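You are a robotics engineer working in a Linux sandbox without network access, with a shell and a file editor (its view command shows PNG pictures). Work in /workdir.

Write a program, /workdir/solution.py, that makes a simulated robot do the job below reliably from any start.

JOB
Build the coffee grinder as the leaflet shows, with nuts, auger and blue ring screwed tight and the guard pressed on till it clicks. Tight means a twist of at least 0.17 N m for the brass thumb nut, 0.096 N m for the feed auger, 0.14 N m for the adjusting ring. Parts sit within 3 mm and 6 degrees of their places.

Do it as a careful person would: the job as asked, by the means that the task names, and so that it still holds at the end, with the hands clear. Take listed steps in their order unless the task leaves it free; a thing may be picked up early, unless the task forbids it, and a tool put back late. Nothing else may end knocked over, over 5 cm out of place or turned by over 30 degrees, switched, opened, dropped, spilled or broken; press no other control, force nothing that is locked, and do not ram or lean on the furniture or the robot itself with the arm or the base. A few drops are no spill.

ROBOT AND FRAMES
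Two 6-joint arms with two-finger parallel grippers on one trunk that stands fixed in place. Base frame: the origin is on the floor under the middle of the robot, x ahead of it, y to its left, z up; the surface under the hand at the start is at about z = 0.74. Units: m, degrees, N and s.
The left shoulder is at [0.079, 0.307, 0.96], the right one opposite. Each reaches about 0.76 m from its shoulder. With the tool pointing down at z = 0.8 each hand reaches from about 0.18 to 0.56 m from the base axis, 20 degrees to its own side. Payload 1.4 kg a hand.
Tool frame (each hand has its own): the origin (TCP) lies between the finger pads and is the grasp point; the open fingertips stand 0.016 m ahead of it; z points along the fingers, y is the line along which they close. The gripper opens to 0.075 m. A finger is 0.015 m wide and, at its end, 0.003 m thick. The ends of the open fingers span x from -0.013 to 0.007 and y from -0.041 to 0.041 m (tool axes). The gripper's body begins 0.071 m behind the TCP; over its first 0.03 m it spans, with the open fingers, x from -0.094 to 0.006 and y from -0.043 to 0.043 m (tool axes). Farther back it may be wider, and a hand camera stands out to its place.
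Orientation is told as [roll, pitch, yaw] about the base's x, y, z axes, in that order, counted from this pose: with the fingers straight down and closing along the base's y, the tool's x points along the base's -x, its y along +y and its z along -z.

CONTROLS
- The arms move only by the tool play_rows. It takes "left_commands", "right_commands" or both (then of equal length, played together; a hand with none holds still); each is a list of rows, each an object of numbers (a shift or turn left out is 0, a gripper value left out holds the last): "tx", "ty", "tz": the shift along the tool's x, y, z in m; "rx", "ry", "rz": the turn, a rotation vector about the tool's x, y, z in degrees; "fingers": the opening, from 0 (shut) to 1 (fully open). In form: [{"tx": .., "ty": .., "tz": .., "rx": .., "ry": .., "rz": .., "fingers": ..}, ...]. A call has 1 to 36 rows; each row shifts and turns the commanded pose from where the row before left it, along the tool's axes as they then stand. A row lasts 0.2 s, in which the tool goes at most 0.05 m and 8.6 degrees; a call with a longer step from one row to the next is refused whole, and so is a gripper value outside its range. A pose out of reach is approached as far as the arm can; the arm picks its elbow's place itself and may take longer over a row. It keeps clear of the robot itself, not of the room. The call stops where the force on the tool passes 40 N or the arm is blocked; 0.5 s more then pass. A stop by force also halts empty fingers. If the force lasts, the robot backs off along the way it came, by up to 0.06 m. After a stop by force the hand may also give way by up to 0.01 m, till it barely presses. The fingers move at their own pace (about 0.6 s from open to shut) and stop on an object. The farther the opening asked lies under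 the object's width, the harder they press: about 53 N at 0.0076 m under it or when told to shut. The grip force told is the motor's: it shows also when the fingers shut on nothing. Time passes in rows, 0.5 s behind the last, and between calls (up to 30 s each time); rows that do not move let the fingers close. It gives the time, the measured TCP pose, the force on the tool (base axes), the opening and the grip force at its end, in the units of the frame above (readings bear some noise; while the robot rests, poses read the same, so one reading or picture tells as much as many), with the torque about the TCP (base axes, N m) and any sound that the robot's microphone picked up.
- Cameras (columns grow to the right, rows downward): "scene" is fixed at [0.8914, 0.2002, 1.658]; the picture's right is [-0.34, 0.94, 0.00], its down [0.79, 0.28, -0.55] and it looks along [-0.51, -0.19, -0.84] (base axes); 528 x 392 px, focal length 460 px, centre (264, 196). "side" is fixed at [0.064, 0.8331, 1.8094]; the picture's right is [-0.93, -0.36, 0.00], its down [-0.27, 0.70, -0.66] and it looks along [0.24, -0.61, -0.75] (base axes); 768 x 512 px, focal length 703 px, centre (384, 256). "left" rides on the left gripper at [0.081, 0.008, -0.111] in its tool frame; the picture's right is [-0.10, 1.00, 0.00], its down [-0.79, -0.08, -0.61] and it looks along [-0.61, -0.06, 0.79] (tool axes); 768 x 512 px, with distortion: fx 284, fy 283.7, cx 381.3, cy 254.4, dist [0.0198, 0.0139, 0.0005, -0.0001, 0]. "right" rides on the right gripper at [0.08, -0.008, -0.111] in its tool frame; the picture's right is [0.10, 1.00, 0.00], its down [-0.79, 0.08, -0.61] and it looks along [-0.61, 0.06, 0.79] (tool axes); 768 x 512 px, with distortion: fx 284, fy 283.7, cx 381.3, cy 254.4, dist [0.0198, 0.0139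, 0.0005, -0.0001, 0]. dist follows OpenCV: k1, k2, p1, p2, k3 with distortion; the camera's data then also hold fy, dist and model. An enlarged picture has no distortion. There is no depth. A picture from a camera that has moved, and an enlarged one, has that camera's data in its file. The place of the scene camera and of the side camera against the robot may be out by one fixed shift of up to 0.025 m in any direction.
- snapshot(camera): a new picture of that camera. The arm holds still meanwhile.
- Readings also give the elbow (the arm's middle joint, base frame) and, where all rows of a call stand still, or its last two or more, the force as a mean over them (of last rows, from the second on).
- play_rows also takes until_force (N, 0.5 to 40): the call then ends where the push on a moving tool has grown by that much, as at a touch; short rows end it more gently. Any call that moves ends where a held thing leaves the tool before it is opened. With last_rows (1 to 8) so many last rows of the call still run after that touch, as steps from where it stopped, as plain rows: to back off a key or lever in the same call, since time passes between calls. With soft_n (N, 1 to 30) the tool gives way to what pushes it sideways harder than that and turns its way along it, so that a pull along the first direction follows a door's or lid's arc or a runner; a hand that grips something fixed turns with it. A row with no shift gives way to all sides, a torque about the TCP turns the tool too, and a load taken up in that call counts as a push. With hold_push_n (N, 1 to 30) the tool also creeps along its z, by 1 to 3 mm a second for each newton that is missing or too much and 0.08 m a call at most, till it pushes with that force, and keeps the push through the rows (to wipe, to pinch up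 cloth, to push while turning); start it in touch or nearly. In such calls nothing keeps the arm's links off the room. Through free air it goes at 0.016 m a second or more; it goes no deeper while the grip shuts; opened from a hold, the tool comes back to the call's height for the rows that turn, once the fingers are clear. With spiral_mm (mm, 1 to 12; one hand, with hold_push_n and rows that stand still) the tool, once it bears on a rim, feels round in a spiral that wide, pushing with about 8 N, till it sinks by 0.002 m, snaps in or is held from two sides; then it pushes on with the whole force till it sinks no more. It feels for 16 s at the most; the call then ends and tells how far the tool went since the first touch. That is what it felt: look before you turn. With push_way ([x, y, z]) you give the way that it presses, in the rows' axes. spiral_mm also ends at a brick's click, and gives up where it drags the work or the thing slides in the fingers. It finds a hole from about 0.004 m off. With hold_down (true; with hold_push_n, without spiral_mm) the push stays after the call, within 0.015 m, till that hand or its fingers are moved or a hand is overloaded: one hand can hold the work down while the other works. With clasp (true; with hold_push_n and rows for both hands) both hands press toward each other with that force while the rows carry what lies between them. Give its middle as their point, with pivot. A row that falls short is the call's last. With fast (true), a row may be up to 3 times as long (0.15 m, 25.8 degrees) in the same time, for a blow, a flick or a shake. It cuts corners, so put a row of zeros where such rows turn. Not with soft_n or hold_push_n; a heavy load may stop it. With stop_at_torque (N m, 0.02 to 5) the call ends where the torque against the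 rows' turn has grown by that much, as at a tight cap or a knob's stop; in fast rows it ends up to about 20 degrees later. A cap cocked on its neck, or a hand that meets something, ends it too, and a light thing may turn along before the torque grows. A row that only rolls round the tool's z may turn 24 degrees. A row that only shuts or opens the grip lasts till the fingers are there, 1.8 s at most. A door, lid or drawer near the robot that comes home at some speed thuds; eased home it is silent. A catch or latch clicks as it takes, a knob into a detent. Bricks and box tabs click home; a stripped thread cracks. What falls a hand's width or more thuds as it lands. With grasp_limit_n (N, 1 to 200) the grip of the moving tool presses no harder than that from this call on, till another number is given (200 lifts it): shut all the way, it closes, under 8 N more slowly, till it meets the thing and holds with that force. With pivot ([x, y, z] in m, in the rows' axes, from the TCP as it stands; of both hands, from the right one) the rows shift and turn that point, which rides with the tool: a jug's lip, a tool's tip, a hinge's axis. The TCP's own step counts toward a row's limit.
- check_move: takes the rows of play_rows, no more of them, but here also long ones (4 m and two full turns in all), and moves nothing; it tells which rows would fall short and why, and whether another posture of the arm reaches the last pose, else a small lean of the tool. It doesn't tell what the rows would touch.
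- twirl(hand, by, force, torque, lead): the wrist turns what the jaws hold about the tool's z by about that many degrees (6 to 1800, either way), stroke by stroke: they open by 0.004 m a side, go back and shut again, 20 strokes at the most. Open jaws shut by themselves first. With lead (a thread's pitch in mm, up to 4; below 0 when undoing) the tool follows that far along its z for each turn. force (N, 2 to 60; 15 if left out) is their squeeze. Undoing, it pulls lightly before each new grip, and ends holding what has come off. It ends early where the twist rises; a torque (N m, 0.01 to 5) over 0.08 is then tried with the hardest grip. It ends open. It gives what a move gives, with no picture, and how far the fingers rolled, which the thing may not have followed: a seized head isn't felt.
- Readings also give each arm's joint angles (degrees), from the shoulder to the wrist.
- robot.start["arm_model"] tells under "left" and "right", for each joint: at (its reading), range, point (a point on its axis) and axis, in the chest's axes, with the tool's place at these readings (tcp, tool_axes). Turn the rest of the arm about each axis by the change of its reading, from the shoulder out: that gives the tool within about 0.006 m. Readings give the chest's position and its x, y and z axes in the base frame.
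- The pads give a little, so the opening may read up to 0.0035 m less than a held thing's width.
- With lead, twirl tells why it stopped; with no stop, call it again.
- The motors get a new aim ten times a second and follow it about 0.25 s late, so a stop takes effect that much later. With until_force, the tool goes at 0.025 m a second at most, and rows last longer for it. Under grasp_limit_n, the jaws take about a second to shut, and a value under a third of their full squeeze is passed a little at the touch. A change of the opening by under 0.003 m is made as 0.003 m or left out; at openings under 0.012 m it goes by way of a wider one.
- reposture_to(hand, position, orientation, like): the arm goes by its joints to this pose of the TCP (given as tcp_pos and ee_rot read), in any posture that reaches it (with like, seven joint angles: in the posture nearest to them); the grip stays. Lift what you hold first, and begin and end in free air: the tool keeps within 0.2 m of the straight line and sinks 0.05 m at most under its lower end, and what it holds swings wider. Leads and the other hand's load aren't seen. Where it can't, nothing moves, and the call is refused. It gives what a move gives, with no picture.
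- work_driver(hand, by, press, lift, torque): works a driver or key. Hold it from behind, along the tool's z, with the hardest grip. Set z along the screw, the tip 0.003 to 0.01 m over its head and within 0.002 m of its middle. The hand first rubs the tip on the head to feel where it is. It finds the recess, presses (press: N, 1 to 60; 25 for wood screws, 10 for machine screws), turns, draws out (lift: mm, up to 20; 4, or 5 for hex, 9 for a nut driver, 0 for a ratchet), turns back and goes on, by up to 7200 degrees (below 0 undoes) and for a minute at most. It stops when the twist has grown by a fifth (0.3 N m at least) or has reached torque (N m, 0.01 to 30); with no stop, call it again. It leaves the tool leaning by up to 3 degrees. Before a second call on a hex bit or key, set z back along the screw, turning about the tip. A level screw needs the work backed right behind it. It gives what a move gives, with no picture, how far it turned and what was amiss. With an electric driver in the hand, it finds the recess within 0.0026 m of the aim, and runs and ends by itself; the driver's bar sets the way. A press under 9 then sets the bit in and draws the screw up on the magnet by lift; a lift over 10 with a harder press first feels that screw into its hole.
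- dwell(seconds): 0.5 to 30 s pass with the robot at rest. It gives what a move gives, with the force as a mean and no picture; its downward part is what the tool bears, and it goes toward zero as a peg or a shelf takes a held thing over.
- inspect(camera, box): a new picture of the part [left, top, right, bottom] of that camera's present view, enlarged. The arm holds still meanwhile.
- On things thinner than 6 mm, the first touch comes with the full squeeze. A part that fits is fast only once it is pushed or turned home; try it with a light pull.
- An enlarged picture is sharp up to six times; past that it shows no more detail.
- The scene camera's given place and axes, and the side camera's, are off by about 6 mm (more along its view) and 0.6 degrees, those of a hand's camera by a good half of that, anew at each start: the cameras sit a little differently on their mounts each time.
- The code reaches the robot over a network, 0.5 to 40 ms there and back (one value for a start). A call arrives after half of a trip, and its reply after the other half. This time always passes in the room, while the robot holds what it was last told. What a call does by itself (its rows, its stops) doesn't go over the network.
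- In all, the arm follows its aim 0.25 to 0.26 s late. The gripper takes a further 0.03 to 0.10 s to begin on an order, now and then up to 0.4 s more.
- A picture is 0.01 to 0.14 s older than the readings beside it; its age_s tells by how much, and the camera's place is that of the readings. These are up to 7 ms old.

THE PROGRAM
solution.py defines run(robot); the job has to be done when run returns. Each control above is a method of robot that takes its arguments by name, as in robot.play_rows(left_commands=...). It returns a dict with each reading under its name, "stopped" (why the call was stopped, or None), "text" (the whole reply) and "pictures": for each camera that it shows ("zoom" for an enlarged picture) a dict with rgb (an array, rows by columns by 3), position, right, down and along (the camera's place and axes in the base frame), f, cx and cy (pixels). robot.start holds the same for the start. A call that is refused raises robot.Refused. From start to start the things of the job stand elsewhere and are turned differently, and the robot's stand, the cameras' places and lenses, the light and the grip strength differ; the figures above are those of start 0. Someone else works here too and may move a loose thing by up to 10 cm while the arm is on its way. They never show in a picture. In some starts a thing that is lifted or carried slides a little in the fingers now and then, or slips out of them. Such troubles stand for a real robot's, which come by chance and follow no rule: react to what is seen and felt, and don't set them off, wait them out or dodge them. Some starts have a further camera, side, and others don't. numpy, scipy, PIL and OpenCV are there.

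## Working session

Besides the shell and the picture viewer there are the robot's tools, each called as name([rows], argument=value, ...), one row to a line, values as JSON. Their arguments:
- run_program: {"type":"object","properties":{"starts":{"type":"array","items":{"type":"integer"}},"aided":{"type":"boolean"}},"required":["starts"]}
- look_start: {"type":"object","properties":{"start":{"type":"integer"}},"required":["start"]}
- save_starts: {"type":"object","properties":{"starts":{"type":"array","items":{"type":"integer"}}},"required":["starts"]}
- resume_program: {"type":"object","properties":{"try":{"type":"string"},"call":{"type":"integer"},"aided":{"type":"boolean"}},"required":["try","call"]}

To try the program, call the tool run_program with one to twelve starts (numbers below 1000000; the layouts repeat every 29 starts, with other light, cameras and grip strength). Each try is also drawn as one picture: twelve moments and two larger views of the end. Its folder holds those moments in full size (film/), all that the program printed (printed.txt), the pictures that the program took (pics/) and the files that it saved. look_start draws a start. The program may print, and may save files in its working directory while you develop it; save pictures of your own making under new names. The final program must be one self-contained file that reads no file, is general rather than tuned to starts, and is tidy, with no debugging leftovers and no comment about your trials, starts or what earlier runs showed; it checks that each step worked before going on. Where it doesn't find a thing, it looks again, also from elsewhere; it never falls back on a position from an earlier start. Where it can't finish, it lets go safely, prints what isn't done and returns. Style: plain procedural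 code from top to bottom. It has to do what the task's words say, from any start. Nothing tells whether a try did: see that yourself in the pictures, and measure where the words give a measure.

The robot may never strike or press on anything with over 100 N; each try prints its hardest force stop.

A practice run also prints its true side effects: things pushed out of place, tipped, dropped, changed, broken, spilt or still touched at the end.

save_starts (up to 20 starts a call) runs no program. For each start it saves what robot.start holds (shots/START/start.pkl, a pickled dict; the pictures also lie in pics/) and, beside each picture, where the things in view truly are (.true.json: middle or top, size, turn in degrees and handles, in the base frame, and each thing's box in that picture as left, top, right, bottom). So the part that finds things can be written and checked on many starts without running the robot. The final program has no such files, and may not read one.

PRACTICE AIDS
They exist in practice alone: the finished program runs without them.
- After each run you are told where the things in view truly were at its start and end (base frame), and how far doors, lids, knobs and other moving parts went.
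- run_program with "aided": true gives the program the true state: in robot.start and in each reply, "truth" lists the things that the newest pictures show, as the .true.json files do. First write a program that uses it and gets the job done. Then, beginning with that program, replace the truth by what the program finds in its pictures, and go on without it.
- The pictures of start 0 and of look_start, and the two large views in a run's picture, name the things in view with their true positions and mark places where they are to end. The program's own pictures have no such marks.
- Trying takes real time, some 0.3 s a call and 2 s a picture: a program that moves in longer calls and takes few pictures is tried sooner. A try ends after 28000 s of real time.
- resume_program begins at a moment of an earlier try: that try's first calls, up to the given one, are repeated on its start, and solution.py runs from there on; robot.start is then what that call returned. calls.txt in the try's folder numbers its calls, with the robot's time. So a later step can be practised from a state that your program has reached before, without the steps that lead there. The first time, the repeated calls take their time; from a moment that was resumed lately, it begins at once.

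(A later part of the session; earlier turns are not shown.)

```bash
cd /workdir; cat src/70_work.py; cat src/10_geom.py | grep -n "^def" ; cat dev/devkit.py dev/x6.py
```

```text
# ---------------------------------------------------------------- handling parts

def seat_of(kind, number):
    """Where a part belongs, going by the part that it rests on."""
    host = {SPRING: CHAMBER, CARRIER: CHAMBER, BURR: CARRIER, RING: CARRIER, GASKET: RING, GUARD: RING}.get(kind)
    if host is None:
        return job.base.pose @ kind.seats[number]
    under = parts_of(host)[0].seat
    under = frame(turn(UP * heading(under[:, 0])), under[:3, 3])
    return job.base.pose @ under @ inverse(host.seats[0]) @ kind.seats[number]


def take(item, way):
    arm, kind, grasp = way.arm, item.kind, way.grasp
    anchor(arm)
    descend_to(arm, shifted(way.pick, UP * 25 * MM), way.width + SPARE)
    view, radius = look_at(arm, ball(centre_of(item), extent(kind) + 16 * MM)), extent(kind) + kind.height / 2
    spread = (2.5 * MM, 2.5 * MM, 0.8 * MM, 1 * DEG, 1 * DEG, 2 * DEG)
    starts = item.pose, slid(kind.solids, item.pose, view, centre_of(item), extent(kind), 7 * MM)
    found = max((fit(kind.solids, pose, [view], radius, fine_grains(kind), spread, slack=0.05 * MM) for pose in starts),
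                key=lambda guess: guess.score)
    if found.score < 0.45 * item.score:
        raise Failed("the %s isn't under the hand" % kind.name)
    item.pose = found.pose
    pick = item.pose @ inverse(grasp)
    glide(arm, shifted(pick, UP * 12 * MM), learn=True)
    settle(arm, shifted(pick, UP * 12 * MM), UP * TIP, tolerance(1.5, 4, 2.5, 3), 3)
    glide(arm, pick)
    settle(arm, pick, UP * TIP, tolerance(2, 1.3, 3, 3), 3)
    item.refused.append((arm, way.pick))
    set_fingers(arm, (way.width - 8 * MM) * (kind is GASKET), kind.squeeze)
    if abs(arm.opening - way.width + 1 * MM) > 3.5 * MM and kind is not GASKET:
        raise Failed("the fingers missed the %s" % kind.name)
    item.grasp, item.home = inverse(hand_pose(arm)) @ item.pose, item.pose
    item.grasp[1, 3] = grasp[1, 3]
    arm.held, arm.width, arm.grip_width = item, way.width, arm.opening
    if kind is not BASE:
        rise(arm)


def rise(arm, pace=1):
    """Lifts the hand straight up; if it is over what is built, then clear of that."""
    pose = hand_pose(arm)
    top = max(carried(item.pose, item.kind.hull)[:, 2].max() for item in built())
    needed = (top + 8 * MM - hand_points(arm, pose)[:, 2].min()) * (flat_length(pose[:3, 3] - job.base.pose[:3, 3]) < 0.09)
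    follow(arm, nearest_joints(arm, [shifted(pose, UP * height) for height in np.linspace(0, max(needed, 28 * MM), 5)[1:]]), pace=pace)


def set_down(arm, pose):
    """Sets the held part on the ground."""
    item = arm.held
    goal = pose @ inverse(item.grasp)
    descend_to(arm, shifted(goal, UP * 22 * MM))
    glide(arm, shifted(goal, UP * 5 * MM), learn=True)
    glide(arm, shifted(goal, -UP * 2 * MM))
    settle(arm, shifted(goal, -UP * 1 * MM), item.grasp[:3, 3], tolerance(20, 2, 4, 20), 2)
    let_go(arm)
    item.pose = righted(item.kind, item.pose)
    withdraw(arm)


def lined_up(arm, seat):
    """The tool's pose that puts the held part on seat with the least turn."""
    item = arm.held
    spin = heading((inverse(seat) @ hand_pose(arm) @ item.grasp)[:, 0])
    if item.kind.folds:
        spin -= wrap(spin, 2 * np.pi / item.kind.folds)
    return seat @ frame(turn(UP * spin)) @ inverse(item.grasp)


def height_over(arm, seat):
    return (hand_pose(arm) @ arm.held.grasp)[2, 3] - seat[2, 3]


def shoulder_sink(arm, point):
    """How a point of the tool moves for each radian that the shoulder alone lets it down."""
    pose, points, axes = chain(arm, true_joints(arm))
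    return cross(axes[1], carried(pose, point) - points[1])


def sink(arm, point, depth):
    """Lets the hand down, or up, by the shoulder alone, as far as it goes without force."""
    end = carried(hand_pose(arm), point)[2] - depth
    for more in np.array([0, 1.5, 3]) * MM * np.sign(depth):
        left = carried(hand_pose(arm), point)[2] - end
        if left * np.sign(depth) < 2.5 * MM or (more > 0 and arm.force[2] > 4):
            return
        follow(arm, [true_joints(arm) + np.eye(6)[1] * (left + more) / -shoulder_sink(arm, point)[2]])


def aim_over(arm, seat):
    """Sets the part where the shoulder alone will lower it onto its pin."""
    kind, foot = arm.held.kind, arm.held.grasp[:3, 3]
    slope = shoulder_sink(arm, foot)
    slope /= -slope[2]
    shear = np.eye(6)
    shear[:2, 2] = slope[:2]
    goal = shifted(lined_up(arm, seat), UP * (kind.entry - 1 * MM) - slope * (HOVER + 1 * MM))
    spin = np.clip(0.6 * MM / kind.radius / DEG, 0, 3) if kind.folds else 20
    if norm((goal - hand_pose(arm))[:3, 3]) > 7 * MM:
        glide(arm, goal, learn=True)
    return settle(arm, goal, foot, tolerance(0.7, 3, 2.5 if kind.radius > 20 * MM else 4, spin) @ shear, 8)


def on_pin(arm):
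    """Whether something holds the part back as the wrist sways it to all sides."""
    foot, aim = arm.held.grasp[:3, 3], arm.aim.copy()
    start, ways = carried(hand_pose(arm), foot), []
    for angle in np.array([0, 120, 240]) * DEG:
        sway = np.array([0, 0, 0, np.cos(angle), np.sin(angle), 0]) * 2.3 * DEG
        send(arm, [aim + sway / 2, aim + sway])
        ways.append(flat_length(carried(hand_pose(arm), foot) - start))
    send(arm, [aim])
    return max(ways) < 4.5 * MM


def has_entered(arm, number):
    """Whether the held part, let down, is on its pin or in its bore. Where something stopped it, the pictures tell."""
    kind = arm.held.kind
    if height_over(arm, seat_of(kind, number)) < max(kind.entry - 4.5 * MM, 1.5 * MM) and arm.force[2] < 2.5 and not kind.tight:
        return kind is not SPRING or on_pin(arm)
    follow(arm, [true_joints(arm)])
    sight_held(arm)
    offset = (hand_pose(arm) @ arm.held.grasp - seat_of(kind, number))[:3, 3]
    return offset[2] < kind.entry - 2 * MM and flat_length(offset) < 2 * MM


def enter(arm, number):
    """Gets the held part onto its pin or into its bore."""
    item, kind = arm.held, arm.held.kind
    for aside in (0, 0, 1, 1j, -1, -1j):
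        if sight_held(arm) < 0.12:
            raise Failed("the %s isn't seen in the fingers" % kind.name)
        seat = seat_of(kind, number)
        aim_over(arm, shifted(seat, np.array([aside.real, aside.imag, 0]) * 1.3 * MM))
        sink(arm, item.grasp[:3, 3], height_over(arm, seat) - max(kind.entry - 7 * MM, -1 * MM))
        if has_entered(arm, number):
            return seat_of(kind, number)
        glide(arm, shifted(hand_pose(arm), UP * (kind.entry + HOVER + 3 * MM - height_over(arm, seat))))
    raise Failed("the %s doesn't go onto its place" % kind.name)


def let_go(arm):
    item = arm.held
    item.pose, arm.held = hand_pose(arm) @ item.grasp, None
    follow(arm, [true_joints(arm)])
    set_fingers(arm, arm.width + 5 * MM)
    return item


def withdraw(arm):
    rise(arm, 1.5)
    set_fingers(arm, OPEN)


def confirm(arm, item, number, highest):
    """Looks, if need be from other sides too, whether a part is on its pin. Tells how far it stands over its seat."""
    for yaw in (None, -50, 50):
        seat = seat_of(item.kind, number)
        if yaw:
            travel(arm, viewpoint(arm, seat[:3, 3] + item.kind.middle, yaw * DEG, 0.07), OPEN)
        height, score = sight_seated(arm, item, seat, 0, highest)
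        if score > (0.2 if yaw else 0.24):
            return height
    item.seat = None
    raise Failed("the %s isn't on its place" % item.kind.name)


def put_on(way, number):
    """Brings the held part to its place and lets it slide down there."""
    arm = way.arm
    item, kind = arm.held, arm.held.kind
    descend_to(arm, shifted(way.place @ way.grasp @ inverse(item.grasp), UP * (kind.entry + 12 * MM)))
    watch(arm, way.place[:3, 3] + UP * kind.entry / 2)
    seat = enter(arm, number)
    depth = max(way.stop, kind.entry - 7 * MM) if kind.tight else way.stop or -1 * MM
    glide(arm, shifted(lined_up(arm, seat), UP * depth))
    let_go(arm)
    drop = item.pose[2, 3] - seat[2, 3]
    item.pose = shifted(item.pose, -UP * drop)
    withdraw(arm)
    return confirm(arm, item, number, max(drop, 0) + 3 * MM)


def press_plan(item, top, avoid):
    """The handiest arm and pose that set both fingertips on a part's crown, turned away from the poses to avoid."""
    opening, poses = 2 * item.kind.crown - 2 * MM, GRASP_TURNS.copy()
    corner = poses[..., :3, 2] * TIP - poses[..., :3, 0] * np.clip(poses[..., 2:3, 0] * 0.1, -5 * MM, 5 * MM)
    poses[..., :3, 3] = top - corner
    costs = np.array([strain(arm, poses, opening, 30 * MM, 2 * DEG) for arm in job.arms])
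    costs += ((LEANS - 11 * DEG) / (15 * DEG)) ** 2 + sum(3 * (poses[..., :3, 1] @ bad[:3, 1]) ** 2 for bad in avoid)
    cloud = cloud_near(top, item)
    for k in np.argsort(costs.ravel())[:400]:
        index = np.unravel_index(k, costs.shape)
        if np.isfinite(costs[index]) and room_at(poses[index[1:]], opening, cloud) > 1.5 * MM:
            return job.arms[index[0]], poses[index[1:]], opening
    raise Failed("no hand can press on the %s" % item.kind.name)


def press(item, number, height, avoid):
    """Presses a part down with the fingertips, harder and harder, until it clicks or the force is spent."""
    kind, seat = item.kind, seat_of(item.kind, number)
    arm, pose, opening = press_plan(item, seat[:3, 3] + UP * (height + kind.crown_height), avoid)
    avoid.append(pose)
    descend_to(arm, shifted(pose, UP * 20 * MM), OPEN)
    watch(arm, seat[:3, 3])
    pose = shifted(pose, -UP * height)
    height = confirm(arm, item, number, kind.entry)
    pose = shifted(pose, (seat_of(kind, number) - seat)[:3, 3] + UP * height)
    set_fingers(arm, opening)
    glide(arm, shifted(pose, UP * 4 * MM), learn=True)
    settle(arm, shifted(pose, UP * 4 * MM), UP * TIP, tolerance(1.3, 2.5, 3, 8), 4)
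    glide(arm, shifted(pose, -UP * 1 * MM))
    job.clicked = False
    for force in np.arange(5, 2 * kind.push, 5.5):
        low = (hand_pose(arm) - pose)[2, 3]
        glide(arm, shifted(pose, UP * (low - 1 * MM)), push=-UP * force)
        if job.clicked or arm.force[2] > kind.push:
            item.pressed = True
            break
    follow(arm, [true_joints(arm)])
    withdraw(arm)
    return confirm(arm, item, number, max(height, 0) + 2 * MM)


def stroke_plan(item, low):
    """The longest run of tool poses, clockwise round a seated part, along which the fingers can hold it."""
    table, widths, dislike = grasp_table(item.kind)
    cloud, best = cloud_near(low, item), None
    for arm in sorted(job.arms, key=lambda arm: span(arm, low)):
        for poses, width, extra in zip(frame(None, low) @ table[:3], widths, dislike):
            cost = strain(arm, poses, width, item.kind.entry + 10 * MM)
            for lean in np.flatnonzero((LEANS > -1 * DEG) & (LEANS < 51 * DEG)):
                run = []
                for spin in range(2 * len(SPINS), 0, -1):
                    pose = poses[spin % len(SPINS), lean]
                    fits = np.isfinite(cost[spin % len(SPINS), lean]) and room_at(pose, width + 7 * MM, cloud) > 2 * MM
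                    run = run + [pose] if fits else []
                    merit = min(len(run), 42) - 4 * extra - LEANS[lean] / (5 * DEG) - 20 * span(arm, low)
                    if len(run) > 3 and (best is None or merit > best.merit):
                        best = Record(arm=arm, merit=merit, poses=run, width=width, low=low)
    if best is None:
        raise Failed("no hand can turn the %s" % item.kind.name)
    return best


def tighten(arm, item, axis, wide):
    """With a firm grip, turns on in small steps until the wrist bears well over the twist that is asked for."""
    set_fingers(arm, 0, 40)
    start, joints, aim = hand_pose(arm), true_joints(arm), arm.aim.copy()
    wanted, angle, twist = 1.5 * item.kind.tight + 0.08, 0.0, -0.1
    while twist < wanted and angle < 50 * DEG:
        angle += max((wanted + 0.06 - twist) / STIFFNESS[5], 1.2 * DEG)
        send(arm, [aim + joint_path(arm, [turned(start, -UP * angle, axis)])[0] - joints])
        twist = (arm.torque[2] + (abs(arm.aim[5] - arm.joints[5]) - arm.lag[:, 5].mean()) * STIFFNESS[5]) / 2
    follow(arm, [true_joints(arm)])
    set_fingers(arm, wide)
    if twist < wanted:
        glide(arm, start)
    return twist >= wanted


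def rewind(arm, path):
    follow(arm, path[:np.argmin(np.abs(path[:, 5] - true_joints(arm)[5])) + 1][::-1], learn=True, pace=2.9)


def screw(item, number):
    """Screws a part down by light strokes, whose slip spares the thread, and then tightens it."""
    kind, seat = item.kind, seat_of(item.kind, number)
    run = stroke_plan(item, seat[:3, 3])
    arm, wide, height = run.arm, run.width + 10 * MM, item.pose[2, 3] - seat[2, 3]
    descend_to(arm, shifted(run.poses[0], UP * (height + 25 * MM)), wide)
    watch(arm, seat[:3, 3])
    height, _ = sight_seated(arm, item, seat, height, kind.entry)
    met, binds = False, 0
    for stroke in range(1, 36):
        seat = seat_of(kind, number)
        poses = [shifted(pose, seat[:3, 3] - run.low + UP * max(height, 0)) for pose in run.poses]
        path = joint_path(arm, poses)
        if stroke == 1:
            glide(arm, poses[0], learn=True)
        settle(arm, poses[0], UP * TIP, tolerance(2.2 - 0.7 * met, 1.6, 5, 10), 2)
        if met and height < 2.2 * MM + binds * 0.3 * MM and tighten(arm, item, seat[:3, 3], wide):
            withdraw(arm)
            return confirm(arm, item, number, 3 * MM)
        binds += met
        set_fingers(arm, 0, kind.stroke_grip)
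        met = follow(arm, path, push=-UP * 2, pace=2, stop_at_torque=0.07)
        set_fingers(arm, wide)
        rewind(arm, path)
        height -= kind.pitch * len(poses) / len(SPINS)
        if met or stroke % 4 == 0:
            height, _ = sight_seated(arm, item, seat, max(height, 0), max(height, 0) + 3 * MM)
        if binds > 4:
            break
    raise Failed("the %s doesn't screw down" % kind.name)
4:def norm(v):
8:def flat_length(v):
12:def unit(v):
17:def dot(a, b):
21:def cross(a, b):
26:def turn(vector):
30:def turn_vector(matrix):
34:def wrap(angle, period=2 * np.pi):
38:def angle_between(a, b):
42:def heading(v):
46:def level(angle):
50:def slant(pose):
54:def frame(rotation=None, origin=(0, 0, 0)):
62:def inverse(pose):
66:def carried(pose, points):
70:def shifted(pose, shift):
74:def turned(pose, vector, centre):
79:def swing(a, b):
84:def between(a, b, share):
89:def tool_pose(position, yaw, lean=0.0, roll=0.0):

import re, pickle, time, sys, os, glob, json, functools, traceback
np.set_printoptions(precision=2,suppress=True,linewidth=170)
KINDS={k.name:k for k in [TRAY,BASE,PEG,REST]+LEAFLET}
def start_number(): return int(os.getcwd().split('start')[-1].split('_')[0])
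TRUE=[]
class Proxy:
    def __init__(s,robot,calls=0): s.r=robot;s.keys=set();s.calls=calls;s.Refused=robot.Refused;s.start=robot.start
    def __getattr__(s,name):
        def call(**k):
            out=getattr(s.r,name)(**k);s.calls+=1
            if out.get('truth'): TRUE[:]=out['truth']
            if 'clock' in out:
                odd=[l for l in out['text'].split('\n') if not any(l.startswith(w) for w in ('clock','left_','right_','chest'))and l.strip()]
                keys=set(out)-s.keys;s.keys|=keys
                if keys: say('NEW KEYS',{k:out[k] for k in keys if k not in ('pictures','truth','text')})
                shapes={re.sub(r'[-0-9.]+','#',l) for l in odd}-s.keys;s.keys|=shapes
                if out['stopped'] or shapes or any(w in out['text'] for w in ('click','thud','crack','reach','sound')): say('  !!',out['stopped'],*[l[:300] for l in odd])
            return out
        return call
T0=time.time()
LOGF=open('log.txt','w') if 'start' in os.getcwd() else sys.stdout
def say(*a):
    if not hasattr(job,'reply'): return
    if any(w in str(a[0]) for w in ('FAILED','GAVE','cpu','SEARCH')) and LOGF is not sys.stdout: print(job.robot.calls,*[str(x)[:100] for x in a[:4]])
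    print('%d t%.0f r%.0f'%(job.robot.calls,job.reply['clock'],time.time()-T0),*a,flush=True,file=LOGF)
class Pk(pickle.Pickler):
    def persistent_id(s,o):
        if isinstance(o,Record) and KINDS.get(getattr(o,'name',0)) is o: return ('kind',o.name)
        if isinstance(o,Proxy) or (isinstance(o,np.ndarray) and o.ndim>=2 and o.shape[:2]==(512,768)): return ('none',0)
    def reducer_override(s,o):
        return (dict,(),None,None,iter([('__rec',1),*vars(o).items()])) if isinstance(o,Record) else NotImplemented
class Un(pickle.Unpickler):
    def persistent_load(s,p): return KINDS[p[1]] if p[0]=='kind' else None
def revive(o,memo):
    if id(o) in memo: return memo[id(o)]
    if isinstance(o,dict) and o.get('__rec'):
        r=memo[id(o)]=Record();vars(r).update({k:revive(v,memo) for k,v in o.items() if k!='__rec'});return r
    if isinstance(o,(list,tuple)): return type(o)(revive(v,memo) for v in o)
    if isinstance(o,dict): return {k:revive(v,memo) for k,v in o.items()}
    return o
def thaw(f): raw=Un(f).load();return revive(raw,{})
def checkpoint(tag=''):
    job.reply={k:v for k,v in job.reply.items() if k!='pictures'}
    with open('ck%d.pkl'%job.robot.calls,'wb') as f: Pk(f).dump(job)
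    say('CHECKPOINT',tag)
def upgrade():
    for o,d in [(job,dict(clicked=False,base_lost=False,clutter=np.zeros((0,3))))]+[(a,dict(push=np.zeros(3),width=0.0)) for a in job.arms]+[(i,dict(pressed=False)) for i in job.things]:
        for k,v in d.items(): vars(o).setdefault(k,v)
    if hasattr(job,'fittings'): return
    job.boards.sort(key=lambda b:b.pose[1,3]);job.lost=[];job.searches=0;job.random=np.random.default_rng(1)
    job.fittings=[thing(k,b.pose@frame(None,np.array([x,y,8])*MM)) for b,f in zip(job.boards,BOARD_FITTINGS) for k,x,y in f]
    for a in job.arms: a.lag=LAG.copy()
def restore(robot,run,call):
    vars(job).update(vars(thaw(open(f'/workdir/runs/{run}/ck{call}.pkl','rb'))));job.robot=Proxy(robot,call)
    upgrade()
    for a in job.arms: a.lag=a.lag if a.lag.ndim==2 else LAG.copy();anchor(a)
def mm(v): return np.round(np.asarray(v)/MM,1)
def rel(P,Q):
    e=inverse(Q)@P;return '%s tilt %.1f spin %.1f'%(mm(e[:3,3]),slant(e)/DEG,heading(e[:,0])/DEG)
def describe(P):
    if P is None: return 'NONE'
    f=lambda T:'l%d r%d y%d'%(np.arcsin(-T[2,0])/DEG,np.arcsin(T[2,1])/DEG,wrap(heading(-T[:,0])-bearing(P.arm,T[:3,3]))/DEG)
    return '%s c%.1f [%s]->[%s] stop %.0f w%.0f g%s'%(P.arm.name[0],P.cost,f(P.pick),f(P.place),P.stop/MM,P.width/MM,np.round(P.grasp[:3,3]/MM))
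def state(a): return 'F %s T %s open %.1f grip %.0f'%(a.force,a.torque,a.opening/MM,job.reply[a.name+'_grip_force'])
def wrap_log(name,after,before=None):
    f=globals()[name]
    @functools.wraps(f)
    def g(*a,**k):
        b=before(*a,**k) if before else None
        out=f(*a,**k);after(out,b,*a,**k);return out
    globals()[name]=g
def draw(view,groups,size=384):
    im=(255*(view.rgb/255.)**0.7).astype(np.uint8)
    for solids,cover,col in groups:
        p,w=outline(solids,view.pose[:3,3],1.2*MM,cover)
        for q in pixels_of(view,p): cv2.circle(im,tuple(np.int32(np.clip(q,-5000,5000)*16)),20,col,-1,cv2.LINE_AA,4)
    return im
RECENT=[]
def _view(out,b,*a,**k):
    out.call=job.robot.calls;RECENT.append(out);del RECENT[:-3]
wrap_log('make_view',_view)
def snap(tag,n,item,pose,others=True):
    views=RECENT[-n:];own=placed(item.kind.solids,pose);rest=solids_of([i for i in built() if i is not item]) if others else []
    hands=[gripper(hand_pose(a),a.opening) for a in job.arms] if others else []
    ims=[draw(v,[(own,rest+hands,(255,0,0))]+([(rest,own+hands,(0,255,255))] if rest else [])) for v in views]
    os.makedirs('ov',exist_ok=True);name='ov/%03d_%s_%s'%(job.robot.calls,tag,item.kind.name.replace(' ','')[-8:])
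    cv2.imwrite(name+'.jpg',np.hstack(ims)[...,::-1],[1,88])
    with open(name+'.pkl','wb') as f: Pk(f).dump(Record(png=[cv2.imencode('.jpg',v.rgb,[1,97,cv2.IMWRITE_JPEG_SAMPLING_FACTOR,cv2.IMWRITE_JPEG_SAMPLING_FACTOR_444])[1] for v in views],views=views,item=item,pose=pose,things=job.things,arms=job.arms,boards=job.boards,base=job.base))
def _study(out,b,item): say('study',item.kind.name,'%.2f'%out,'moved',mm(centre_of(item)-b),'at',mm(centre_of(item)),'tilt %.0f'%(slant(item.pose)/DEG));snap('study',2,item,item.pose,False)
wrap_log('study',_study,lambda item:centre_of(item))
def _held(out,b,arm):
    it=arm.held;say(' held %.2f'%out,'views',np.array([v.score for v in RECENT[-2:]]),'grasp change',mm(it.grasp[:3,3]-b[0][:3,3]),turn_vector(it.grasp[:3,:3]@b[0][:3,:3].T)/DEG,'base',rel(job.base.pose,b[1]));snap('held',2,it,hand_pose(arm)@it.grasp)
wrap_log('sight_held',_held,lambda arm:(arm.held.grasp.copy(),job.base.pose.copy()))
def _seated(out,b,arm,item,*a):
    s=min(item.kind.seats,key=lambda s:norm((s-item.seat)[:3,3]));say(' seated',item.kind.name,'h %.1f sc %.2f'%(out[0]/MM,out[1]),np.array([v.score for v in RECENT[-2:]]),rel(item.seat,s),true_rel(item));snap('seat',2,item,item.pose)
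wrap_log('sight_seated',_seated)
def _settle(out,b,arm,goal,point,*a,**k):
    e=pose_error(goal@frame(None,point),hand_pose(arm)@frame(None,point));say('  settle %d moves'%(job.robot.calls-b[0]),'from',mm(b[1][:3]),'to %.1f'%out,mm(e[:3]),e[3:]/DEG)
wrap_log('settle',_settle,lambda arm,goal,point,*a,**k:(job.robot.calls,pose_error(goal@frame(None,point),hand_pose(arm)@frame(None,point))))
def _sink(out,b,arm,point,depth,*a,**k): say('  sink',mm(depth),'went',mm(carried(hand_pose(arm),point)-b),state(arm))
wrap_log('sink',_sink,lambda arm,point,*a,**k:carried(hand_pose(arm),point))
wrap_log('set_fingers',lambda out,b,arm,o,*a,**k: o==0 and say('  shut',state(arm)))
wrap_log('take',lambda *a:0,lambda item,way:say('take',item.kind.name,describe(way),'to',np.int32(way.place[:3,3]/MM)))
wrap_log('on_pin',lambda out,b,arm:say('  on pin',out,[round(norm((chain(arm,m[4])[0]-chain(arm,MOVES[b][2][1])[0])[:2,3])/MM,1) for m in MOVES[b:]]),lambda arm:len(MOVES))
MOVES=[]
def _send(out,b,arm,aims,*a,**k): MOVES.append((job.robot.calls,arm.name,b,arm.aim.copy(),arm.joints.copy(),arm.force,arm.torque,arm.opening,arm.held and arm.held.kind.name))
wrap_log('send',_send,lambda arm,*a,**k:(arm.aim.copy(),arm.joints.copy()))
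def finish(): pickle.dump(MOVES,open('moves.pkl','wb'))
def _survey(out,b):
    for a in job.arms: say(a.name,a.offset/DEG,turn_vector(a.stand[:3,:3])/DEG,'lag',(a.lag/DEG).ravel())
    say(*['%s %s t%d r%.2f;'%(i.kind.name,np.int32(centre_of(i)/MM),slant(i.pose)/DEG,getattr(i,'rating',0)) for i in job.things])
wrap_log('survey',_survey)

def true_rel(item,pose=None):
    B=[t for t in TRUE if t['name']==BASE.name];T=[t for t in TRUE if t['name']==item.kind.name]
    if not B or not T: return ''
    b=frame(turn(UP*B[0]['yaw']*DEG),[*B[0]['centre'][:2],TABLE]);own=carried(inverse(job.base.pose),carried(item.pose if pose is None else pose,item.kind.middle))
    t=min(T,key=lambda t:norm(carried(inverse(b),t['centre'])-own));c=carried(inverse(b),t['centre'])
    return '| TRUE %s z %.0f-%.0f tilt %s yaw %.0f'%(mm(c[:2]),*(np.array(t['foot_top_z'])-TABLE)/MM,t['tilt'],wrap((t['yaw']-B[0]['yaw'])*DEG)/DEG)
def _follow(out,b,arm,path,*a,**k):
    if 'stop_at_torque' in k: say('  stroke',out,state(arm),'%.0f'%((arm.joints[5]-b)/DEG))
wrap_log('follow',_follow,lambda arm,*a,**k:arm.joints[5])
wrap_log('tighten',lambda out,b,arm,*a:say('  tighten',out,'steps',[(round((m[3]-m[4])[5]/DEG,1),float(m[6][2])) for m in MOVES[b+1:-2]]),lambda *a:len(MOVES))
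wrap_log('let_go',lambda out,b,arm,*a:say('  let go at z %.1f'%((out.pose[2,3]-job.base.pose[2,3])/MM),b),lambda arm,*a:state(arm))

def _entered(out,b,arm,n): say('  entered',out,mm((hand_pose(arm)@arm.held.grasp-seat_of(arm.held.kind,n))[:3,3]),'entry',mm(arm.held.kind.entry))
wrap_log('has_entered',_entered)
def _glide(out,b,arm,goal,*a,**k):
    if 'push' in k: e=pose_error(hand_pose(arm),goal);say('  push',k['push'],state(arm),'off',mm(e[:3]),e[3:]/DEG,'z',mm(hand_pose(arm)[2,3]-TABLE))
wrap_log('glide',_glide)
wrap_log('stroke_plan',lambda o,b,item,low: say('screw %s %s run %d lean %d'%(item.kind.name,o.arm.name[0],len(o.poses)*5,180-slant(o.poses[0])/DEG)))
wrap_log('press_plan',lambda o,b,item,*a: say('press %s %s lean %d'%(item.kind.name,o[0].name[0],180-slant(o[1])/DEG)))
wrap_log('base_goal',lambda o,b: say('base %s goal %s'%(mm(job.base.pose[:2,3]),None if o[0] is None else (mm(o[0][:2]),mm(beside_boards(o[0]))))))
def _sb(out,b): say('study base',mm(job.base.pose[:3,3]),'%.0f'%(heading(job.base.pose[:,0])/DEG),rel(job.base.pose,b));snap('base',2,job.base,job.base.pose,False)
wrap_log('study_base',_sb,lambda:job.base.pose.copy())
wrap_log('search',lambda o,b,k:say('SEARCH',k.name,*['%s %s t%d r%.2f;'%(i.kind.name,np.int32(centre_of(i)/MM),slant(i.pose)/DEG,getattr(i,'rating',0)) for i in loose()]))
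wrap_log('fit_part',lambda o,b,kind,n:checkpoint(kind.name+' cpu %.0f'%time.process_time()))
wrap_log('survey',lambda o,b:checkpoint('survey cpu %.0f'%time.process_time()))
wrap_log('bring_base',lambda o,b:checkpoint('base'))
class Timeout(BaseException): pass
LIMIT=9e9
def traced(name):
    f=globals()[name]
    def g(*a):
        if time.time()-T0>LIMIT: raise Timeout()
        try: return f(*a)
        except Failed as e: say('FAILED',e,'@','<'.join(x.name for x in traceback.extract_tb(e.__traceback__)[::-1] if x.name!='g'));raise
        except Exception: traceback.print_exc(file=LOGF);raise
    globals()[name]=g
for n in ('fit_part','bring_base','survey','recover'): traced(n)
_start_up=start_up
def start_up(robot): _start_up(robot if isinstance(robot,Proxy) else Proxy(robot))
def restore_snap(robot,run,ck,call):
    vars(job).update(vars(thaw(open(f'/workdir/runs/{run}/ck{ck}.pkl','rb'))));job.robot=Proxy(robot,call)
    S=thaw(open(glob.glob(f'/workdir/runs/{run}/ov/%03d_*.pkl'%call)[0],'rb'))
    job.things,job.arms,job.boards,job.base=S.things,S.arms,S.boards,S.base;upgrade();take_readings(robot.start)
import resource
def _rays(out,b,views):
    with open('survey%d.pkl'%job.robot.calls,'wb') as f: Pk(f).dump(Record(png=[cv2.imencode('.jpg',v.rgb,[1,97,cv2.IMWRITE_JPEG_SAMPLING_FACTOR,cv2.IMWRITE_JPEG_SAMPLING_FACTOR_444])[1] for v in views],views=views,arms=job.arms))
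wrap_log('matched_rays',_rays)
STRIKES=[0,0]
def counted(name):
    f=globals()[name]
    def g(*a):
        if STRIKES[0]>=MOST or STRIKES[1]>=3*MOST: raise Timeout()
        STRIKES[0]+=1;STRIKES[1]+=1;out=f(*a);STRIKES[0]=0;STRIKES[1]-=1;return out
    globals()[name]=g
for n in ('fit_part','bring_base','survey'): counted(n)
_run=run
def run(robot):
    global LIMIT,MOST
    LIMIT,MOST=5400,3
    try: _run(robot)
    except Timeout: say('GAVE UP',STRIKES)
    finally: say('cpu %.0f rss %d'%(time.process_time(),resource.getrusage(0).ru_maxrss/1024));finish()
```

```bash
cd /workdir; cat src/32_solid.py src/34_fit.py; cat dev/t_sh.py dev/t_hv.py dev/ed.py
```

```text
# ---------------------------------------------------------------- solids and their edges (sizes in mm)

def tube(radius, bore, low, high, top=None, at=(0, 0, 0), spin=0, lying=False, edges="tbis"):
    """edges names those worth looking for: top, bottom, inner top, under side of the bore, sides."""
    axes = turn(UP * spin * DEG) @ turn([0, 90 * DEG * lying, 0])
    return Record(pose=frame(axes, turn(UP * spin * DEG) @ at * MM), shape="round", radius=radius * MM,
                  top=(top or radius) * MM, bore=bore * MM, low=low * MM, high=high * MM, edges=edges)


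def block(x, y, z, spin=0, edges="tbs"):
    box = np.array([x, y, z], float) * MM
    half = (box[:, 1] - box[:, 0]) / 2
    return Record(pose=frame(turn(UP * spin * DEG)) @ frame(None, box.mean(1)), shape="box", half=half,
                  low=-half[2], high=half[2], edges=edges)


def wire(a, b):
    a, b = np.array(a) * MM, np.array(b) * MM
    return Record(pose=frame(turn(swing(UP, b - a)), a), shape="round", radius=1e-6, top=1e-6, bore=0, low=0,
                  high=norm(b - a), edges="s")


def coil(radius, thickness, low, high, pitch):
    return Record(pose=np.eye(4), shape="coil", radius=radius * MM, half=thickness / 2 * MM, low=low * MM,
                  high=high * MM, pitch=pitch * MM)


def coil_line(solid, spacing):
    z = np.arange(solid.low, solid.high, solid.pitch * spacing / (2 * np.pi * solid.radius))
    cos, sin = np.cos(2 * np.pi * z / solid.pitch), np.sin(2 * np.pi * z / solid.pitch)
    return (np.column_stack([solid.radius * cos, solid.radius * sin, z]),
            unit(np.column_stack([-sin, cos, 0 * z + solid.pitch / (2 * np.pi * solid.radius)])))


def gripper(pose, opening):
    return Record(pose=pose, shape="gripper", opening=float(opening))


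def gripper_gap(x, y, z, opening):
    back, side = TIP - z, np.abs(y) - opening / 2
    thick = 2 * MM + 0.17 * back + 0.28 * np.maximum(back - 28 * MM, 0)
    finger = np.max([-back, back - 75 * MM, -side, side - thick, x - 6.5 * MM, -0.73 * (x + 6 * MM + 0.93 * back)], 0)
    body = np.max([z + 55 * MM, x - 7 * MM, -94 * MM - x, np.abs(y) - 48 * MM], 0)
    camera = np.sqrt((x - 87 * MM) ** 2 + y * y + (z + 120 * MM) ** 2) - 32 * MM
    return np.minimum(np.minimum(finger, body), camera)


def gripper_corners(opening):
    side = opening / MM / 2
    half = [(6.5, side + 2, 15.5), (-6, side + 2, 15.5), (-32, side + 7, -12), (-71, side + 27, -55),
            (7, side + 27, -55), (-94, 48, -55), (-94, 48, -100), (100, 22, -95), (118, 15, -115), (72, 22, -90)]
    return np.concatenate([half, np.array(half) * [1, -1, 1]]) * MM


def placed(solids, pose):
    return [altered(solid, pose=pose @ solid.pose) for solid in solids]


def clearance(solids, points):
    """About how far the points lie outside the solids."""
    rows = np.ones((4, np.size(points) // 3), np.float32)
    rows[:3] = np.reshape(points, (-1, 3)).T
    gap = np.full(rows.shape[1], np.inf, np.float32)
    for solid in solids:
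        x, y, z = np.float32(inverse(solid.pose)[:3]) @ rows
        if solid.shape == "gripper":
            gap = np.minimum(gap, gripper_gap(x, y, z, solid.opening))
            continue
        if solid.shape == "coil":
            wound = z - wrap(z - np.arctan2(y, x) * (solid.pitch / 2 / np.pi), solid.pitch)
            gap = np.minimum(gap, np.hypot(np.hypot(x, y) - solid.radius, z - wound.clip(solid.low, solid.high)) - solid.half)
            continue
        if solid.shape == "round":
            out, radius = np.sqrt(x * x + y * y), solid.radius
            if solid.top != radius:
                radius = radius + (solid.top - radius) * np.clip((z - solid.low) / (solid.high - solid.low), 0, 1)
            beside = np.maximum(out - radius, solid.bore - out) if solid.bore else out - radius
        else:
            beside = np.maximum(np.abs(x) - float(solid.half[0]), np.abs(y) - float(solid.half[1]))
        gap = np.minimum(gap, np.maximum(beside, np.maximum(float(solid.low) - z, z - float(solid.high))))
    return gap.reshape(np.shape(points)[:-1])


def stretch(a, b, spacing):
    a, b = np.array(a, float), np.array(b, float)
    count = max(1, round(norm(b - a) / spacing))
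    return np.stack([a + (np.arange(count)[:, None] + 0.5) / count * (b - a), np.tile(unit(b - a), (count, 1))], 1)


def circle(radius, height, spacing):
    angles = np.linspace(0, 2 * np.pi, max(8, round(2 * np.pi * radius / spacing)), endpoint=False)
    cos, sin, zero = np.cos(angles), np.sin(angles), 0 * angles
    return np.array([[radius * cos, radius * sin, zero + height], [-sin, cos, zero]]).transpose(2, 0, 1)


def solid_edges(solid, eye, spacing):
    found = []
    if solid.shape == "coil":
        points, ways = coil_line(solid, spacing)
        aside = unit(cross(ways, eye - points)) * solid.half
        found = [np.stack([points + side * aside, ways], 1) for side in (-1, 1)]
    elif solid.shape == "round":
        for key, radius, height in (("t", solid.top, solid.high), ("b", solid.radius, solid.low),
                                    ("i", solid.bore, solid.high), ("u", solid.bore, solid.low)):
            if key in solid.edges and radius:
                found.append(circle(radius, height, spacing))
        seen = solid.radius + (solid.top - solid.radius) * (eye[2] - solid.low) / (solid.high - solid.low)
        if "s" in solid.edges and abs(seen) < np.hypot(eye[0], eye[1]):
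            for side in (-1, 1):
                way = level(heading(eye) + side * np.arccos(seen / np.hypot(eye[0], eye[1])))
                found.append(stretch(way * solid.radius + UP * solid.low, way * solid.top + UP * solid.high, spacing))
    else:
        corners = np.array([[1, 1, 1], [-1, 1, 1], [-1, -1, 1], [1, -1, 1]]) * solid.half
        for a, b in zip(corners, np.roll(corners, 1, 0)):
            under = [1, 1, -1]
            for key, ends in (("t", (a, b)), ("b", (a * under, b * under)), ("s", (a, a * under))):
                if key in solid.edges:
                    found.append(stretch(*ends, spacing))
    return np.concatenate(found + [np.zeros((0, 2, 3))])


def skin(solid):
    """Points all over a solid's walls and top."""
    rings, step = [], 3.5 * MM
    if solid.shape == "coil":
        points = coil_line(solid, step)[0]
        return points + unit(points * [1, 1, 0]) * solid.half
    for share in np.linspace(0, 1, 2 + int((solid.high - solid.low) / (9 * MM))):
        z = solid.low + share * (solid.high - solid.low)
        if solid.shape == "round":
            radii = [solid.radius + share * (solid.top - solid.radius), solid.bore]
            if share == 1:
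                radii += list(np.arange(solid.bore + step, solid.top - step / 2, step))
            rings += [circle(radius, z, step) for radius in radii if radius]
        else:
            corners = np.array([[1, 1, 0], [-1, 1, 0], [-1, -1, 0], [1, -1, 0]]) * solid.half + UP * z
            rings += [stretch(a, b, step) for a, b in zip(corners, np.roll(corners, 1, 0))]
            if share == 1:
                rings += [stretch((-solid.half[0], y, z), (solid.half[0], y, z), step)
                          for y in np.arange(step - solid.half[1], solid.half[1] - step / 2, step)]
    return np.concatenate(rings)[:, 0]


def outline(solids, eye, spacing, cover=()):
    """Points and directions of the edges that can be seen from eye."""
    found = []
    for solid in solids:
        edges = solid_edges(solid, (eye - solid.pose[:3, 3]) @ solid.pose[:3, :3], spacing) @ solid.pose[:3, :3].T
        edges[:, 0] += solid.pose[:3, 3]
        found.append(edges)
    edges = np.concatenate(found)
    reach = 0.2 if cover else min(0.1, norm(np.ptp(edges[:, 0], axis=0)))
    steps = np.cumsum(0.6 + 12 * np.linspace(0, 1, 44) ** 2) * MM
    sight = eye - edges[:, :1]
    rays = edges[:, :1] + unit(sight) * np.minimum(steps[steps < reach], np.sqrt(dot(sight, sight)) - 0.05)[..., None]
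    edges = edges[clearance([*solids, *cover], rays).min(1) > -0.2 * MM]
    return edges[:, 0], edges[:, 1]


# ---------------------------------------------------------------- fitting solids to pictures

def slopes_of(rgb):
    """The products xx, xy and yy of the colours' slopes."""
    tone = cv2.GaussianBlur(cv2.log(np.maximum(rgb, 0) + np.float32(25)), (0, 0), 0.8)
    gx, gy = cv2.Sobel(tone, -1, 1, 0, scale=0.125), cv2.Sobel(tone, -1, 0, 1, scale=0.125)
    return cv2.merge([cv2.transform(product, np.ones((1, 3))) for product in (gx * gx, gx * gy, gy * gy)])


def patch(view, centre, radius, grain):
    """The part of a picture round centre, at grain metres a pixel, with the slopes of its colours."""
    local = (centre - view.pose[:3, 3]) @ view.pose[:3, :3]
    if local[2] < 0.45 * norm(local):
        return None
    scale, middle = norm(local) / view.f / grain, pixels_of(view, centre)
    half = view.f * radius * norm(local) / local[2] ** 2 + 10 / scale
    low, high = np.int32(np.maximum(middle - half, 0)), np.int32(np.minimum(middle + half, view.rgb.shape[1::-1]))
    if np.any((high - low) * scale < 16):
        return None
    rgb = cv2.resize(view.rgb[low[1]:high[1], low[0]:high[0]], None, fx=scale, fy=scale,
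                     interpolation=cv2.INTER_AREA if scale < 1 else cv2.INTER_CUBIC)
    part = Record(pose=view.pose, dist=view.dist, f=view.f * scale, fy=view.fy * scale, rgb=rgb, slopes=slopes_of(rgb),
                  cx=(view.cx - low[0] + 0.5) * scale - 0.5, cy=(view.cy - low[1] + 0.5) * scale - 0.5)
    free = 1 - hand_shadow(view, part) if view.opening is not None else np.ones(rgb.shape[:2], np.uint8)
    part.free = cv2.erode(free, np.ones((5, 5), np.uint8), borderValue=0)
    return part


def sample(image, pixels):
    return cv2.remap(image, pixels.astype(np.float32), None, cv2.INTER_LINEAR)


def edge_strength(slopes, nx, ny):
    xx, xy, yy = cv2.split(slopes)
    across = np.abs(xx * (nx * nx) + xy * (2 * nx * ny) + yy * (ny * ny))
    return np.maximum(np.sqrt(across) - 0.6 * np.sqrt(np.abs(xx + yy - across)), 0)


def projected_edges(part, points, ways):
    pixels = pixels_of(part, points)
    normals = unit(pixels_of(part, points + ways * 0.1 * MM) - pixels)[:, ::-1] * [1, -1]
    return pixels, normals


def nearest_edges(part, pixels, normals, window):
    """For each pixel: how far along its normal the likeliest edge lies, and how clear that is."""
    steps = np.arange(-np.ceil(2 * window) - 1, np.ceil(2 * window) + 2)
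    line = pixels[:, None] + steps[:, None] * normals[:, None]
    strength = edge_strength(sample(part.slopes, line), *np.float32(normals.T[:, :, None]))
    before, here, after = strength[:, :-2], strength[:, 1:-1], strength[:, 2:]
    offset = steps[1:-1] + 0.5 * (after - before) / np.maximum(2 * here - before - after, 1e-6)
    clear = (here > before) * (here >= after) * here ** 2 / (here ** 2 + 0.02 ** 2)
    best = np.arange(len(line)), np.argmax(clear * here ** 0.25 * np.exp(-0.5 * (offset / window) ** 2), 1)
    return np.where(clear[best] > 0, offset[best], 0), clear[best]


def fit_level(solids, pose, parts, grain, spread, cover=(), slack=0.35 * MM, windows=(3, 2.2, 1.6, 1.2, 1)):
    """Moves the solids onto the edges in the patches. Each patch may be off by a small shift of its own."""
    start, size = pose, 6 + 2 * len(parts)
    cover = placed(cover, inverse(pose))
    lines = [outline(solids, carried(inverse(pose), part.pose[:3, 3]), 4 * grain, cover) for part in parts]
    shifts = np.array([part.shift for part in parts])
    prior = np.concatenate([spread, np.full(size - 6, slack)]) ** -2.0
    for window in windows:
        state = np.concatenate([-pose_error(start, pose), shifts.ravel()])
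        normal, pull, scores = np.diag(prior), -prior * state, []
        for k, (part, (points, ways)) in enumerate(zip(parts, lines)):
            levers = points @ pose[:3, :3].T
            points = levers + pose[:3, 3] + part.pose[:3, :2] @ shifts[k]
            pixels, normals = projected_edges(part, points, ways @ pose[:3, :3].T)
            seen = sample(part.free, pixels[None])[0] > 0 if len(pixels) else []
            if not np.any(seen):
                continue
            offset, clear = nearest_edges(part, pixels[seen], normals[seen], window)
            local = (points[seen] - part.pose[:3, 3]) @ part.pose[:3, :3]
            slope = np.column_stack([normals[seen], -(normals[seen] * local[:, :2]).sum(1) / local[:, 2]])
            slope *= part.f / local[:, 2:]
            way = slope @ part.pose[:3, :3].T
            rows = np.zeros((len(way), size))
            rows[:, :3], rows[:, 3:6], rows[:, 6 + 2 * k:8 + 2 * k] = way, cross(levers[seen], way), slope[:, :2]
            weight = clear / (1 + (offset / window) ** 2) ** 2 / (2 * window) ** 2
            normal += rows.T * weight @ rows
            pull += rows.T @ (weight * offset)
            scores.append(clear * np.exp(-0.5 * offset ** 2))
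        step = np.linalg.solve(normal, pull)
        pose, shifts = shifted(turned(pose, step[3:6], pose[:3, 3]), step[:3]), shifts + step[6:].reshape(-1, 2)
    counts = np.array([len(score) for score in scores] + [0])
    means = np.array([score.sum() / (len(score) + 3) for score in scores] + [0])
    weights = counts ** 0.3 + 1e-9
    return Record(pose=pose, score=np.average(np.sqrt(means), weights=weights) ** 2, count=counts.sum(), shifts=shifts)


def fit(solids, pose, views, radius, grains, spread, cover=(), slack=0.35 * MM, shifts=()):
    shifts = dict(shifts)
    found = Record(pose=pose, score=0.0, count=0, shifts=shifts)
    for grain in grains:
        parts = {k: patch(view, found.pose[:3, 3], radius, grain * MM) for k, view in enumerate(views)}
        parts = {k: part for k, part in parts.items() if part}
        for k, part in parts.items():
            part.shift = shifts.get(k, np.zeros(2))
        if parts:
            found = fit_level(solids, found.pose, list(parts.values()), grain * MM, spread, cover, slack)
            shifts = found.shifts = dict(zip(parts, found.shifts))
    return found
exec(open('t_hv.py').read().split("if __name__")[0]);exec(open('meas.py').read())
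def studies(name):
    out=[]
    for f in sorted(glob.glob('/workdir/runs/025_*/log.txt')):
        for l in open(f):
            m=re.search(r'study (.*?) ([0-9.-]+) moved',l)
            if m and name in m.group(1) and float(m.group(2))>0.35: out.append(f.split('/')[3]+'/ov/%03d_study'%int(l.split()[0]))
    return out
def joint(name,make,P,n=7,sig=0.7,grains=(0.5,0.3,0.22),only=None):
    S=[load_snap(h) for h in hovers(name)[:n]+studies(name)[:n]] if only is None else [load_snap(h) for h in only]
    names=list(P);x=np.array([P[k] for k in names],float);x0=x.copy();mk=lambda x:make(Record(**dict(zip(names,x))));n=len(x);kind=S[0].item.kind
    for s in S:
        s.sh=np.zeros((2,2));s.p0=s.pose.copy();s.cover=[gripper(hand_pose(a),a.opening) for a in s.arms if a.held]
    for g in grains:
        for s in S: s.parts=[patch(v,carried(s.pose,kind.middle),extent(kind)*1.2,g*MM) for v in s.views]
        for w in (3,2,1.3,1):
            NN=np.eye(n)/sig**2;bb=-(x-x0)/sig**2;Sx=mk(x);Sk=[mk(x+1e-4*np.eye(n)[j]) for j in range(n)];keep=[];sc=[]
            for s in S:
                pose=s.pose;size=n+10;prior=np.r_[np.zeros(n),np.r_[[5*MM]*3,[2*DEG]*2,5*DEG,np.full(4,0.3*MM)]**-2.]
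                N=np.diag(prior);b=-prior*np.r_[x*0,-pose_error(s.p0,pose),s.sh.ravel()];cover=placed(s.cover,inverse(pose))
                for k,p in enumerate(s.parts):
                    if p is None: continue
                    eye=carried(inverse(pose),p.pose[:3,3]);E=all_edges(Sx,eye,4.07*g*MM);steps=np.cumsum(np.linspace(0.6,4.5,40))*MM
                    ok=clearance([*Sx,*cover],E[:,:1]+unit(eye-E[:,:1])*steps[:,None]).min(1)>-0.2*MM
                    if ok.sum()<3: continue
                    lev=E[ok,0]@pose[:3,:3].T;pts=lev+pose[:3,3]+p.pose[:3,:2]@s.sh[k]
                    px,nr=projected_edges(p,pts,E[ok,1]@pose[:3,:3].T);off,c=nearest_edges(p,px,nr,w);free=sample(p.free,px[None])[0]>0;c=c*free
                    loc=(pts-p.pose[:3,3])@p.pose[:3,:3];sl=np.column_stack([nr,-(nr*loc[:,:2]).sum(1)/loc[:,2]])*p.f/loc[:,2:];way=sl@p.pose[:3,:3].T
                    J=np.zeros((len(way),size));J[:,n:n+3]=way;J[:,n+3:n+6]=cross(lev,way);J[:,n+6+2*k:n+8+2*k]=sl[:,:2]
                    for j in range(n):
                        E2=all_edges(Sk[j],eye,4.07*g*MM)
                        if len(E2)==len(E): J[:,j]=(((E2-E)[ok,0]@pose[:3,:3].T)*way).sum(1)/1e-4
                    wt=c/(1+(off/w)**2)**2/(2*w)**2;N+=J.T*wt@J;b+=J.T@(wt*off);sc.append((c*np.exp(-.5*off**2))[free])
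                K=np.linalg.inv(N[n:,n:]);NN+=N[:n,:n]-N[:n,n:]@K@N[n:,:n];bb+=b[:n]-N[:n,n:]@K@b[n:];keep.append((K,N,b))
            d=np.linalg.solve(NN,bb);x=x+d
            for s,(K,N,b) in zip(S,keep):
                e=K@(b[n:]-N[n:,:n]@d);s.pose=shifted(turned(s.pose,e[3:6],s.pose[:3,3]),e[:3]);s.sh+=e[6:].reshape(2,2)
    print(name,len(S),'score %.2f'%np.concatenate(sc).mean(),' '.join('%s=%.2f(%.2f)'%t for t in zip(names,x,np.sqrt(np.diag(np.linalg.inv(NN))))),flush=True)
    return np.hstack([crop(s,k,solids=mk(x),shift=s.sh[k]) for s,k in ((S[0],0),(S[1],0),(S[-1],0),(S[-2],1))])
if __name__=='__main__':
  rows=[]
  rows.append(joint('ring burr',lambda p:[tube(p.r,p.b,0,p.h1,edges='tbs'),tube(p.r,p.b,p.h1,p.h,top=p.rt,edges='ti')],dict(r=21.3,b=17.8,h1=22.7,h=23.5,rt=20.5)))
  rows.append(joint('nut',lambda p:[tube(p.r,p.b,4,p.h1,edges='tbs'),tube(p.r,p.b,p.h1,p.h,top=p.rt,edges='ti'),tube(p.rc,3.3,0,4,edges='bsu')],dict(r=12.1,b=3.4,h1=14.2,h=15,rt=11.4,rc=7.3)))
  rows.append(joint('gear',lambda p:[tube(p.r,0,0,p.t),tube(p.rh,p.b,p.t,p.h1,edges='ts'),tube(p.rh,p.b,p.h1,p.h,top=p.rt,edges='ti')],dict(r=30,t=10,rh=10,b=4.6,h1=18,h=19,rt=9)))
  rows.append(joint('cone',lambda p:[tube(p.r0,0,0,p.h1,edges='bs'),tube(p.r1,p.b,p.h1,p.h,top=p.rt,edges='tbis')],dict(r0=16.3,r1=16.9,h1=5.6,h=17.6,rt=10,b=4.5)))
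  cv2.imwrite('/workdir/pics/v.png',np.vstack(rows)[...,::-1])
exec(open('rd.py').read())
def hovers(name):
    out=[]
    for f in sorted(glob.glob('/workdir/runs/025_*/log.txt')):
        run=f.split('/')[3];want=False
        for l in open(f):
            if ' take ' in l: want=name in l
            if want and ' held ' in l and 'grasp' in l: out.append(run+'/ov/%03d_held'%int(l.split()[0]));want=False
    return out
def crop(S,k,size=460,solids=None,pose=None,shift=(0,0),gamma=0.6):
    v=S.views[k];kind=S.item.kind;pose=S.pose if pose is None else pose;mid=carried(pose,kind.middle)
    c=pixels_of(v,mid).astype(int);h=int(1.15*extent(kind)*v.f/norm(mid-v.pose[:3,3]));z=size/2/h
    raw=cv2.copyMakeBorder((255*(v.rgb/255.)**gamma).astype(np.uint8),300,300,300,300,0);lo=c-h
    im=cv2.resize(raw[lo[1]+300:lo[1]+300+2*h,lo[0]+300:lo[0]+300+2*h],(size,size),interpolation=cv2.INTER_CUBIC)
    p,w=outline(placed(solids or kind.solids,pose),v.pose[:3,3],extent(kind)/9)
    for q in pixels_of(v,p+v.pose[:3,:2]@shift): cv2.circle(im,tuple(np.int32((q-lo+.5)*z)),1,(255,0,0),-1)
    return im
if __name__=='__main__':
    rows=[]
    for name in sys.argv[1:]:
        H=hovers(name);S=[load_snap(h) for h in (H[0],H[-1])]
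        rows.append(np.hstack([crop(s,k) for s in S for k in (0,1)]))
    cv2.imwrite('/workdir/pics/v.png',np.vstack(rows)[...,::-1])
def sub(p,a,b):
    p='/workdir/'+p;s=open(p).read();assert a in s,(p,a);open(p,'w').write(s.replace(a,b))
def cut(p,a,b,new):
    p='/workdir/'+p;s=open(p).read();i=s.index(a);j=s.index(b,i) if b else len(s);open(p,'w').write(s[:i]+new+s[j:])
def add(p,t): open('/workdir/'+p,'a').write(t)
```

```bash
cd /workdir/dev; cat rd.py | head -30; sed -i "1s/.*/exec(open('meas.py').read());exec(open('t_hv.py').read().split(\"if __name__\")[0])/" t_sh.py; head -5 meas.py; time python3 t_sh.py
```

```text
"""Access to a run's checkpoints and snaps with the present code."""
import sys; sys.path.insert(0,'/workdir/dev')
exec(open('/workdir/dev/sol.py').read()+open('/workdir/dev/devkit.py').read().split('RECENT=[]')[0])
from vis0 import mosaic
import vis0
truth=lambda s: vis0.truth(s%29)
def ck(run,call): vars(job).update(vars(thaw(open(f'/workdir/runs/{run}/ck{call}.pkl','rb'))));upgrade()
def picture(run,call):
    return cv2.imread(glob.glob(f'/workdir/runs/{run}/pics/%03d_*.png'%(call+1))[0])[...,::-1].copy()
def load_snap(pattern):
    f=sorted(glob.glob('/workdir/runs/'+pattern+'*.pkl'))[0];S=thaw(open(f,'rb'));run=f.split('/')[3]
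    for v,p in zip(S.views,S.png): v.rgb=cv2.imdecode(p,1);vars(v).pop('open',0)
    job.things,job.arms,job.boards,job.base=S.things,S.arms,S.boards,S.base
    return S
from tri import *
def prep(V):
    recal(V)
    for v in V: v.hidden=[carried(v.hand,finger_points(v.opening,s)[i]) for s in (-1,1) for i in (slice(0,7),slice(4,11))]
    return V
ring burr 10 score 0.62 r=21.07(0.02) b=17.88(0.03) h1=23.27(0.04) h=23.26(0.04) rt=21.05(0.02)
nut 14 score 0.58 r=12.04(0.02) b=3.35(0.05) h1=14.66(0.04) h=14.65(0.04) rt=12.00(0.03) rc=6.87(0.04)
gear 14 score 0.66 r=30.15(0.02) t=8.47(0.03) rh=10.02(0.02) b=4.12(0.04) h1=17.52(0.04) h=17.56(0.04) rt=10.02(0.02)
cone 13 score 0.49 r0=16.53(0.03) r1=16.70(0.03) h1=6.72(0.06) h=17.36(0.06) rt=10.14(0.03) b=4.41(0.03)
real	0m12.648s
user	0m12.307s
sys	0m0.507s
```

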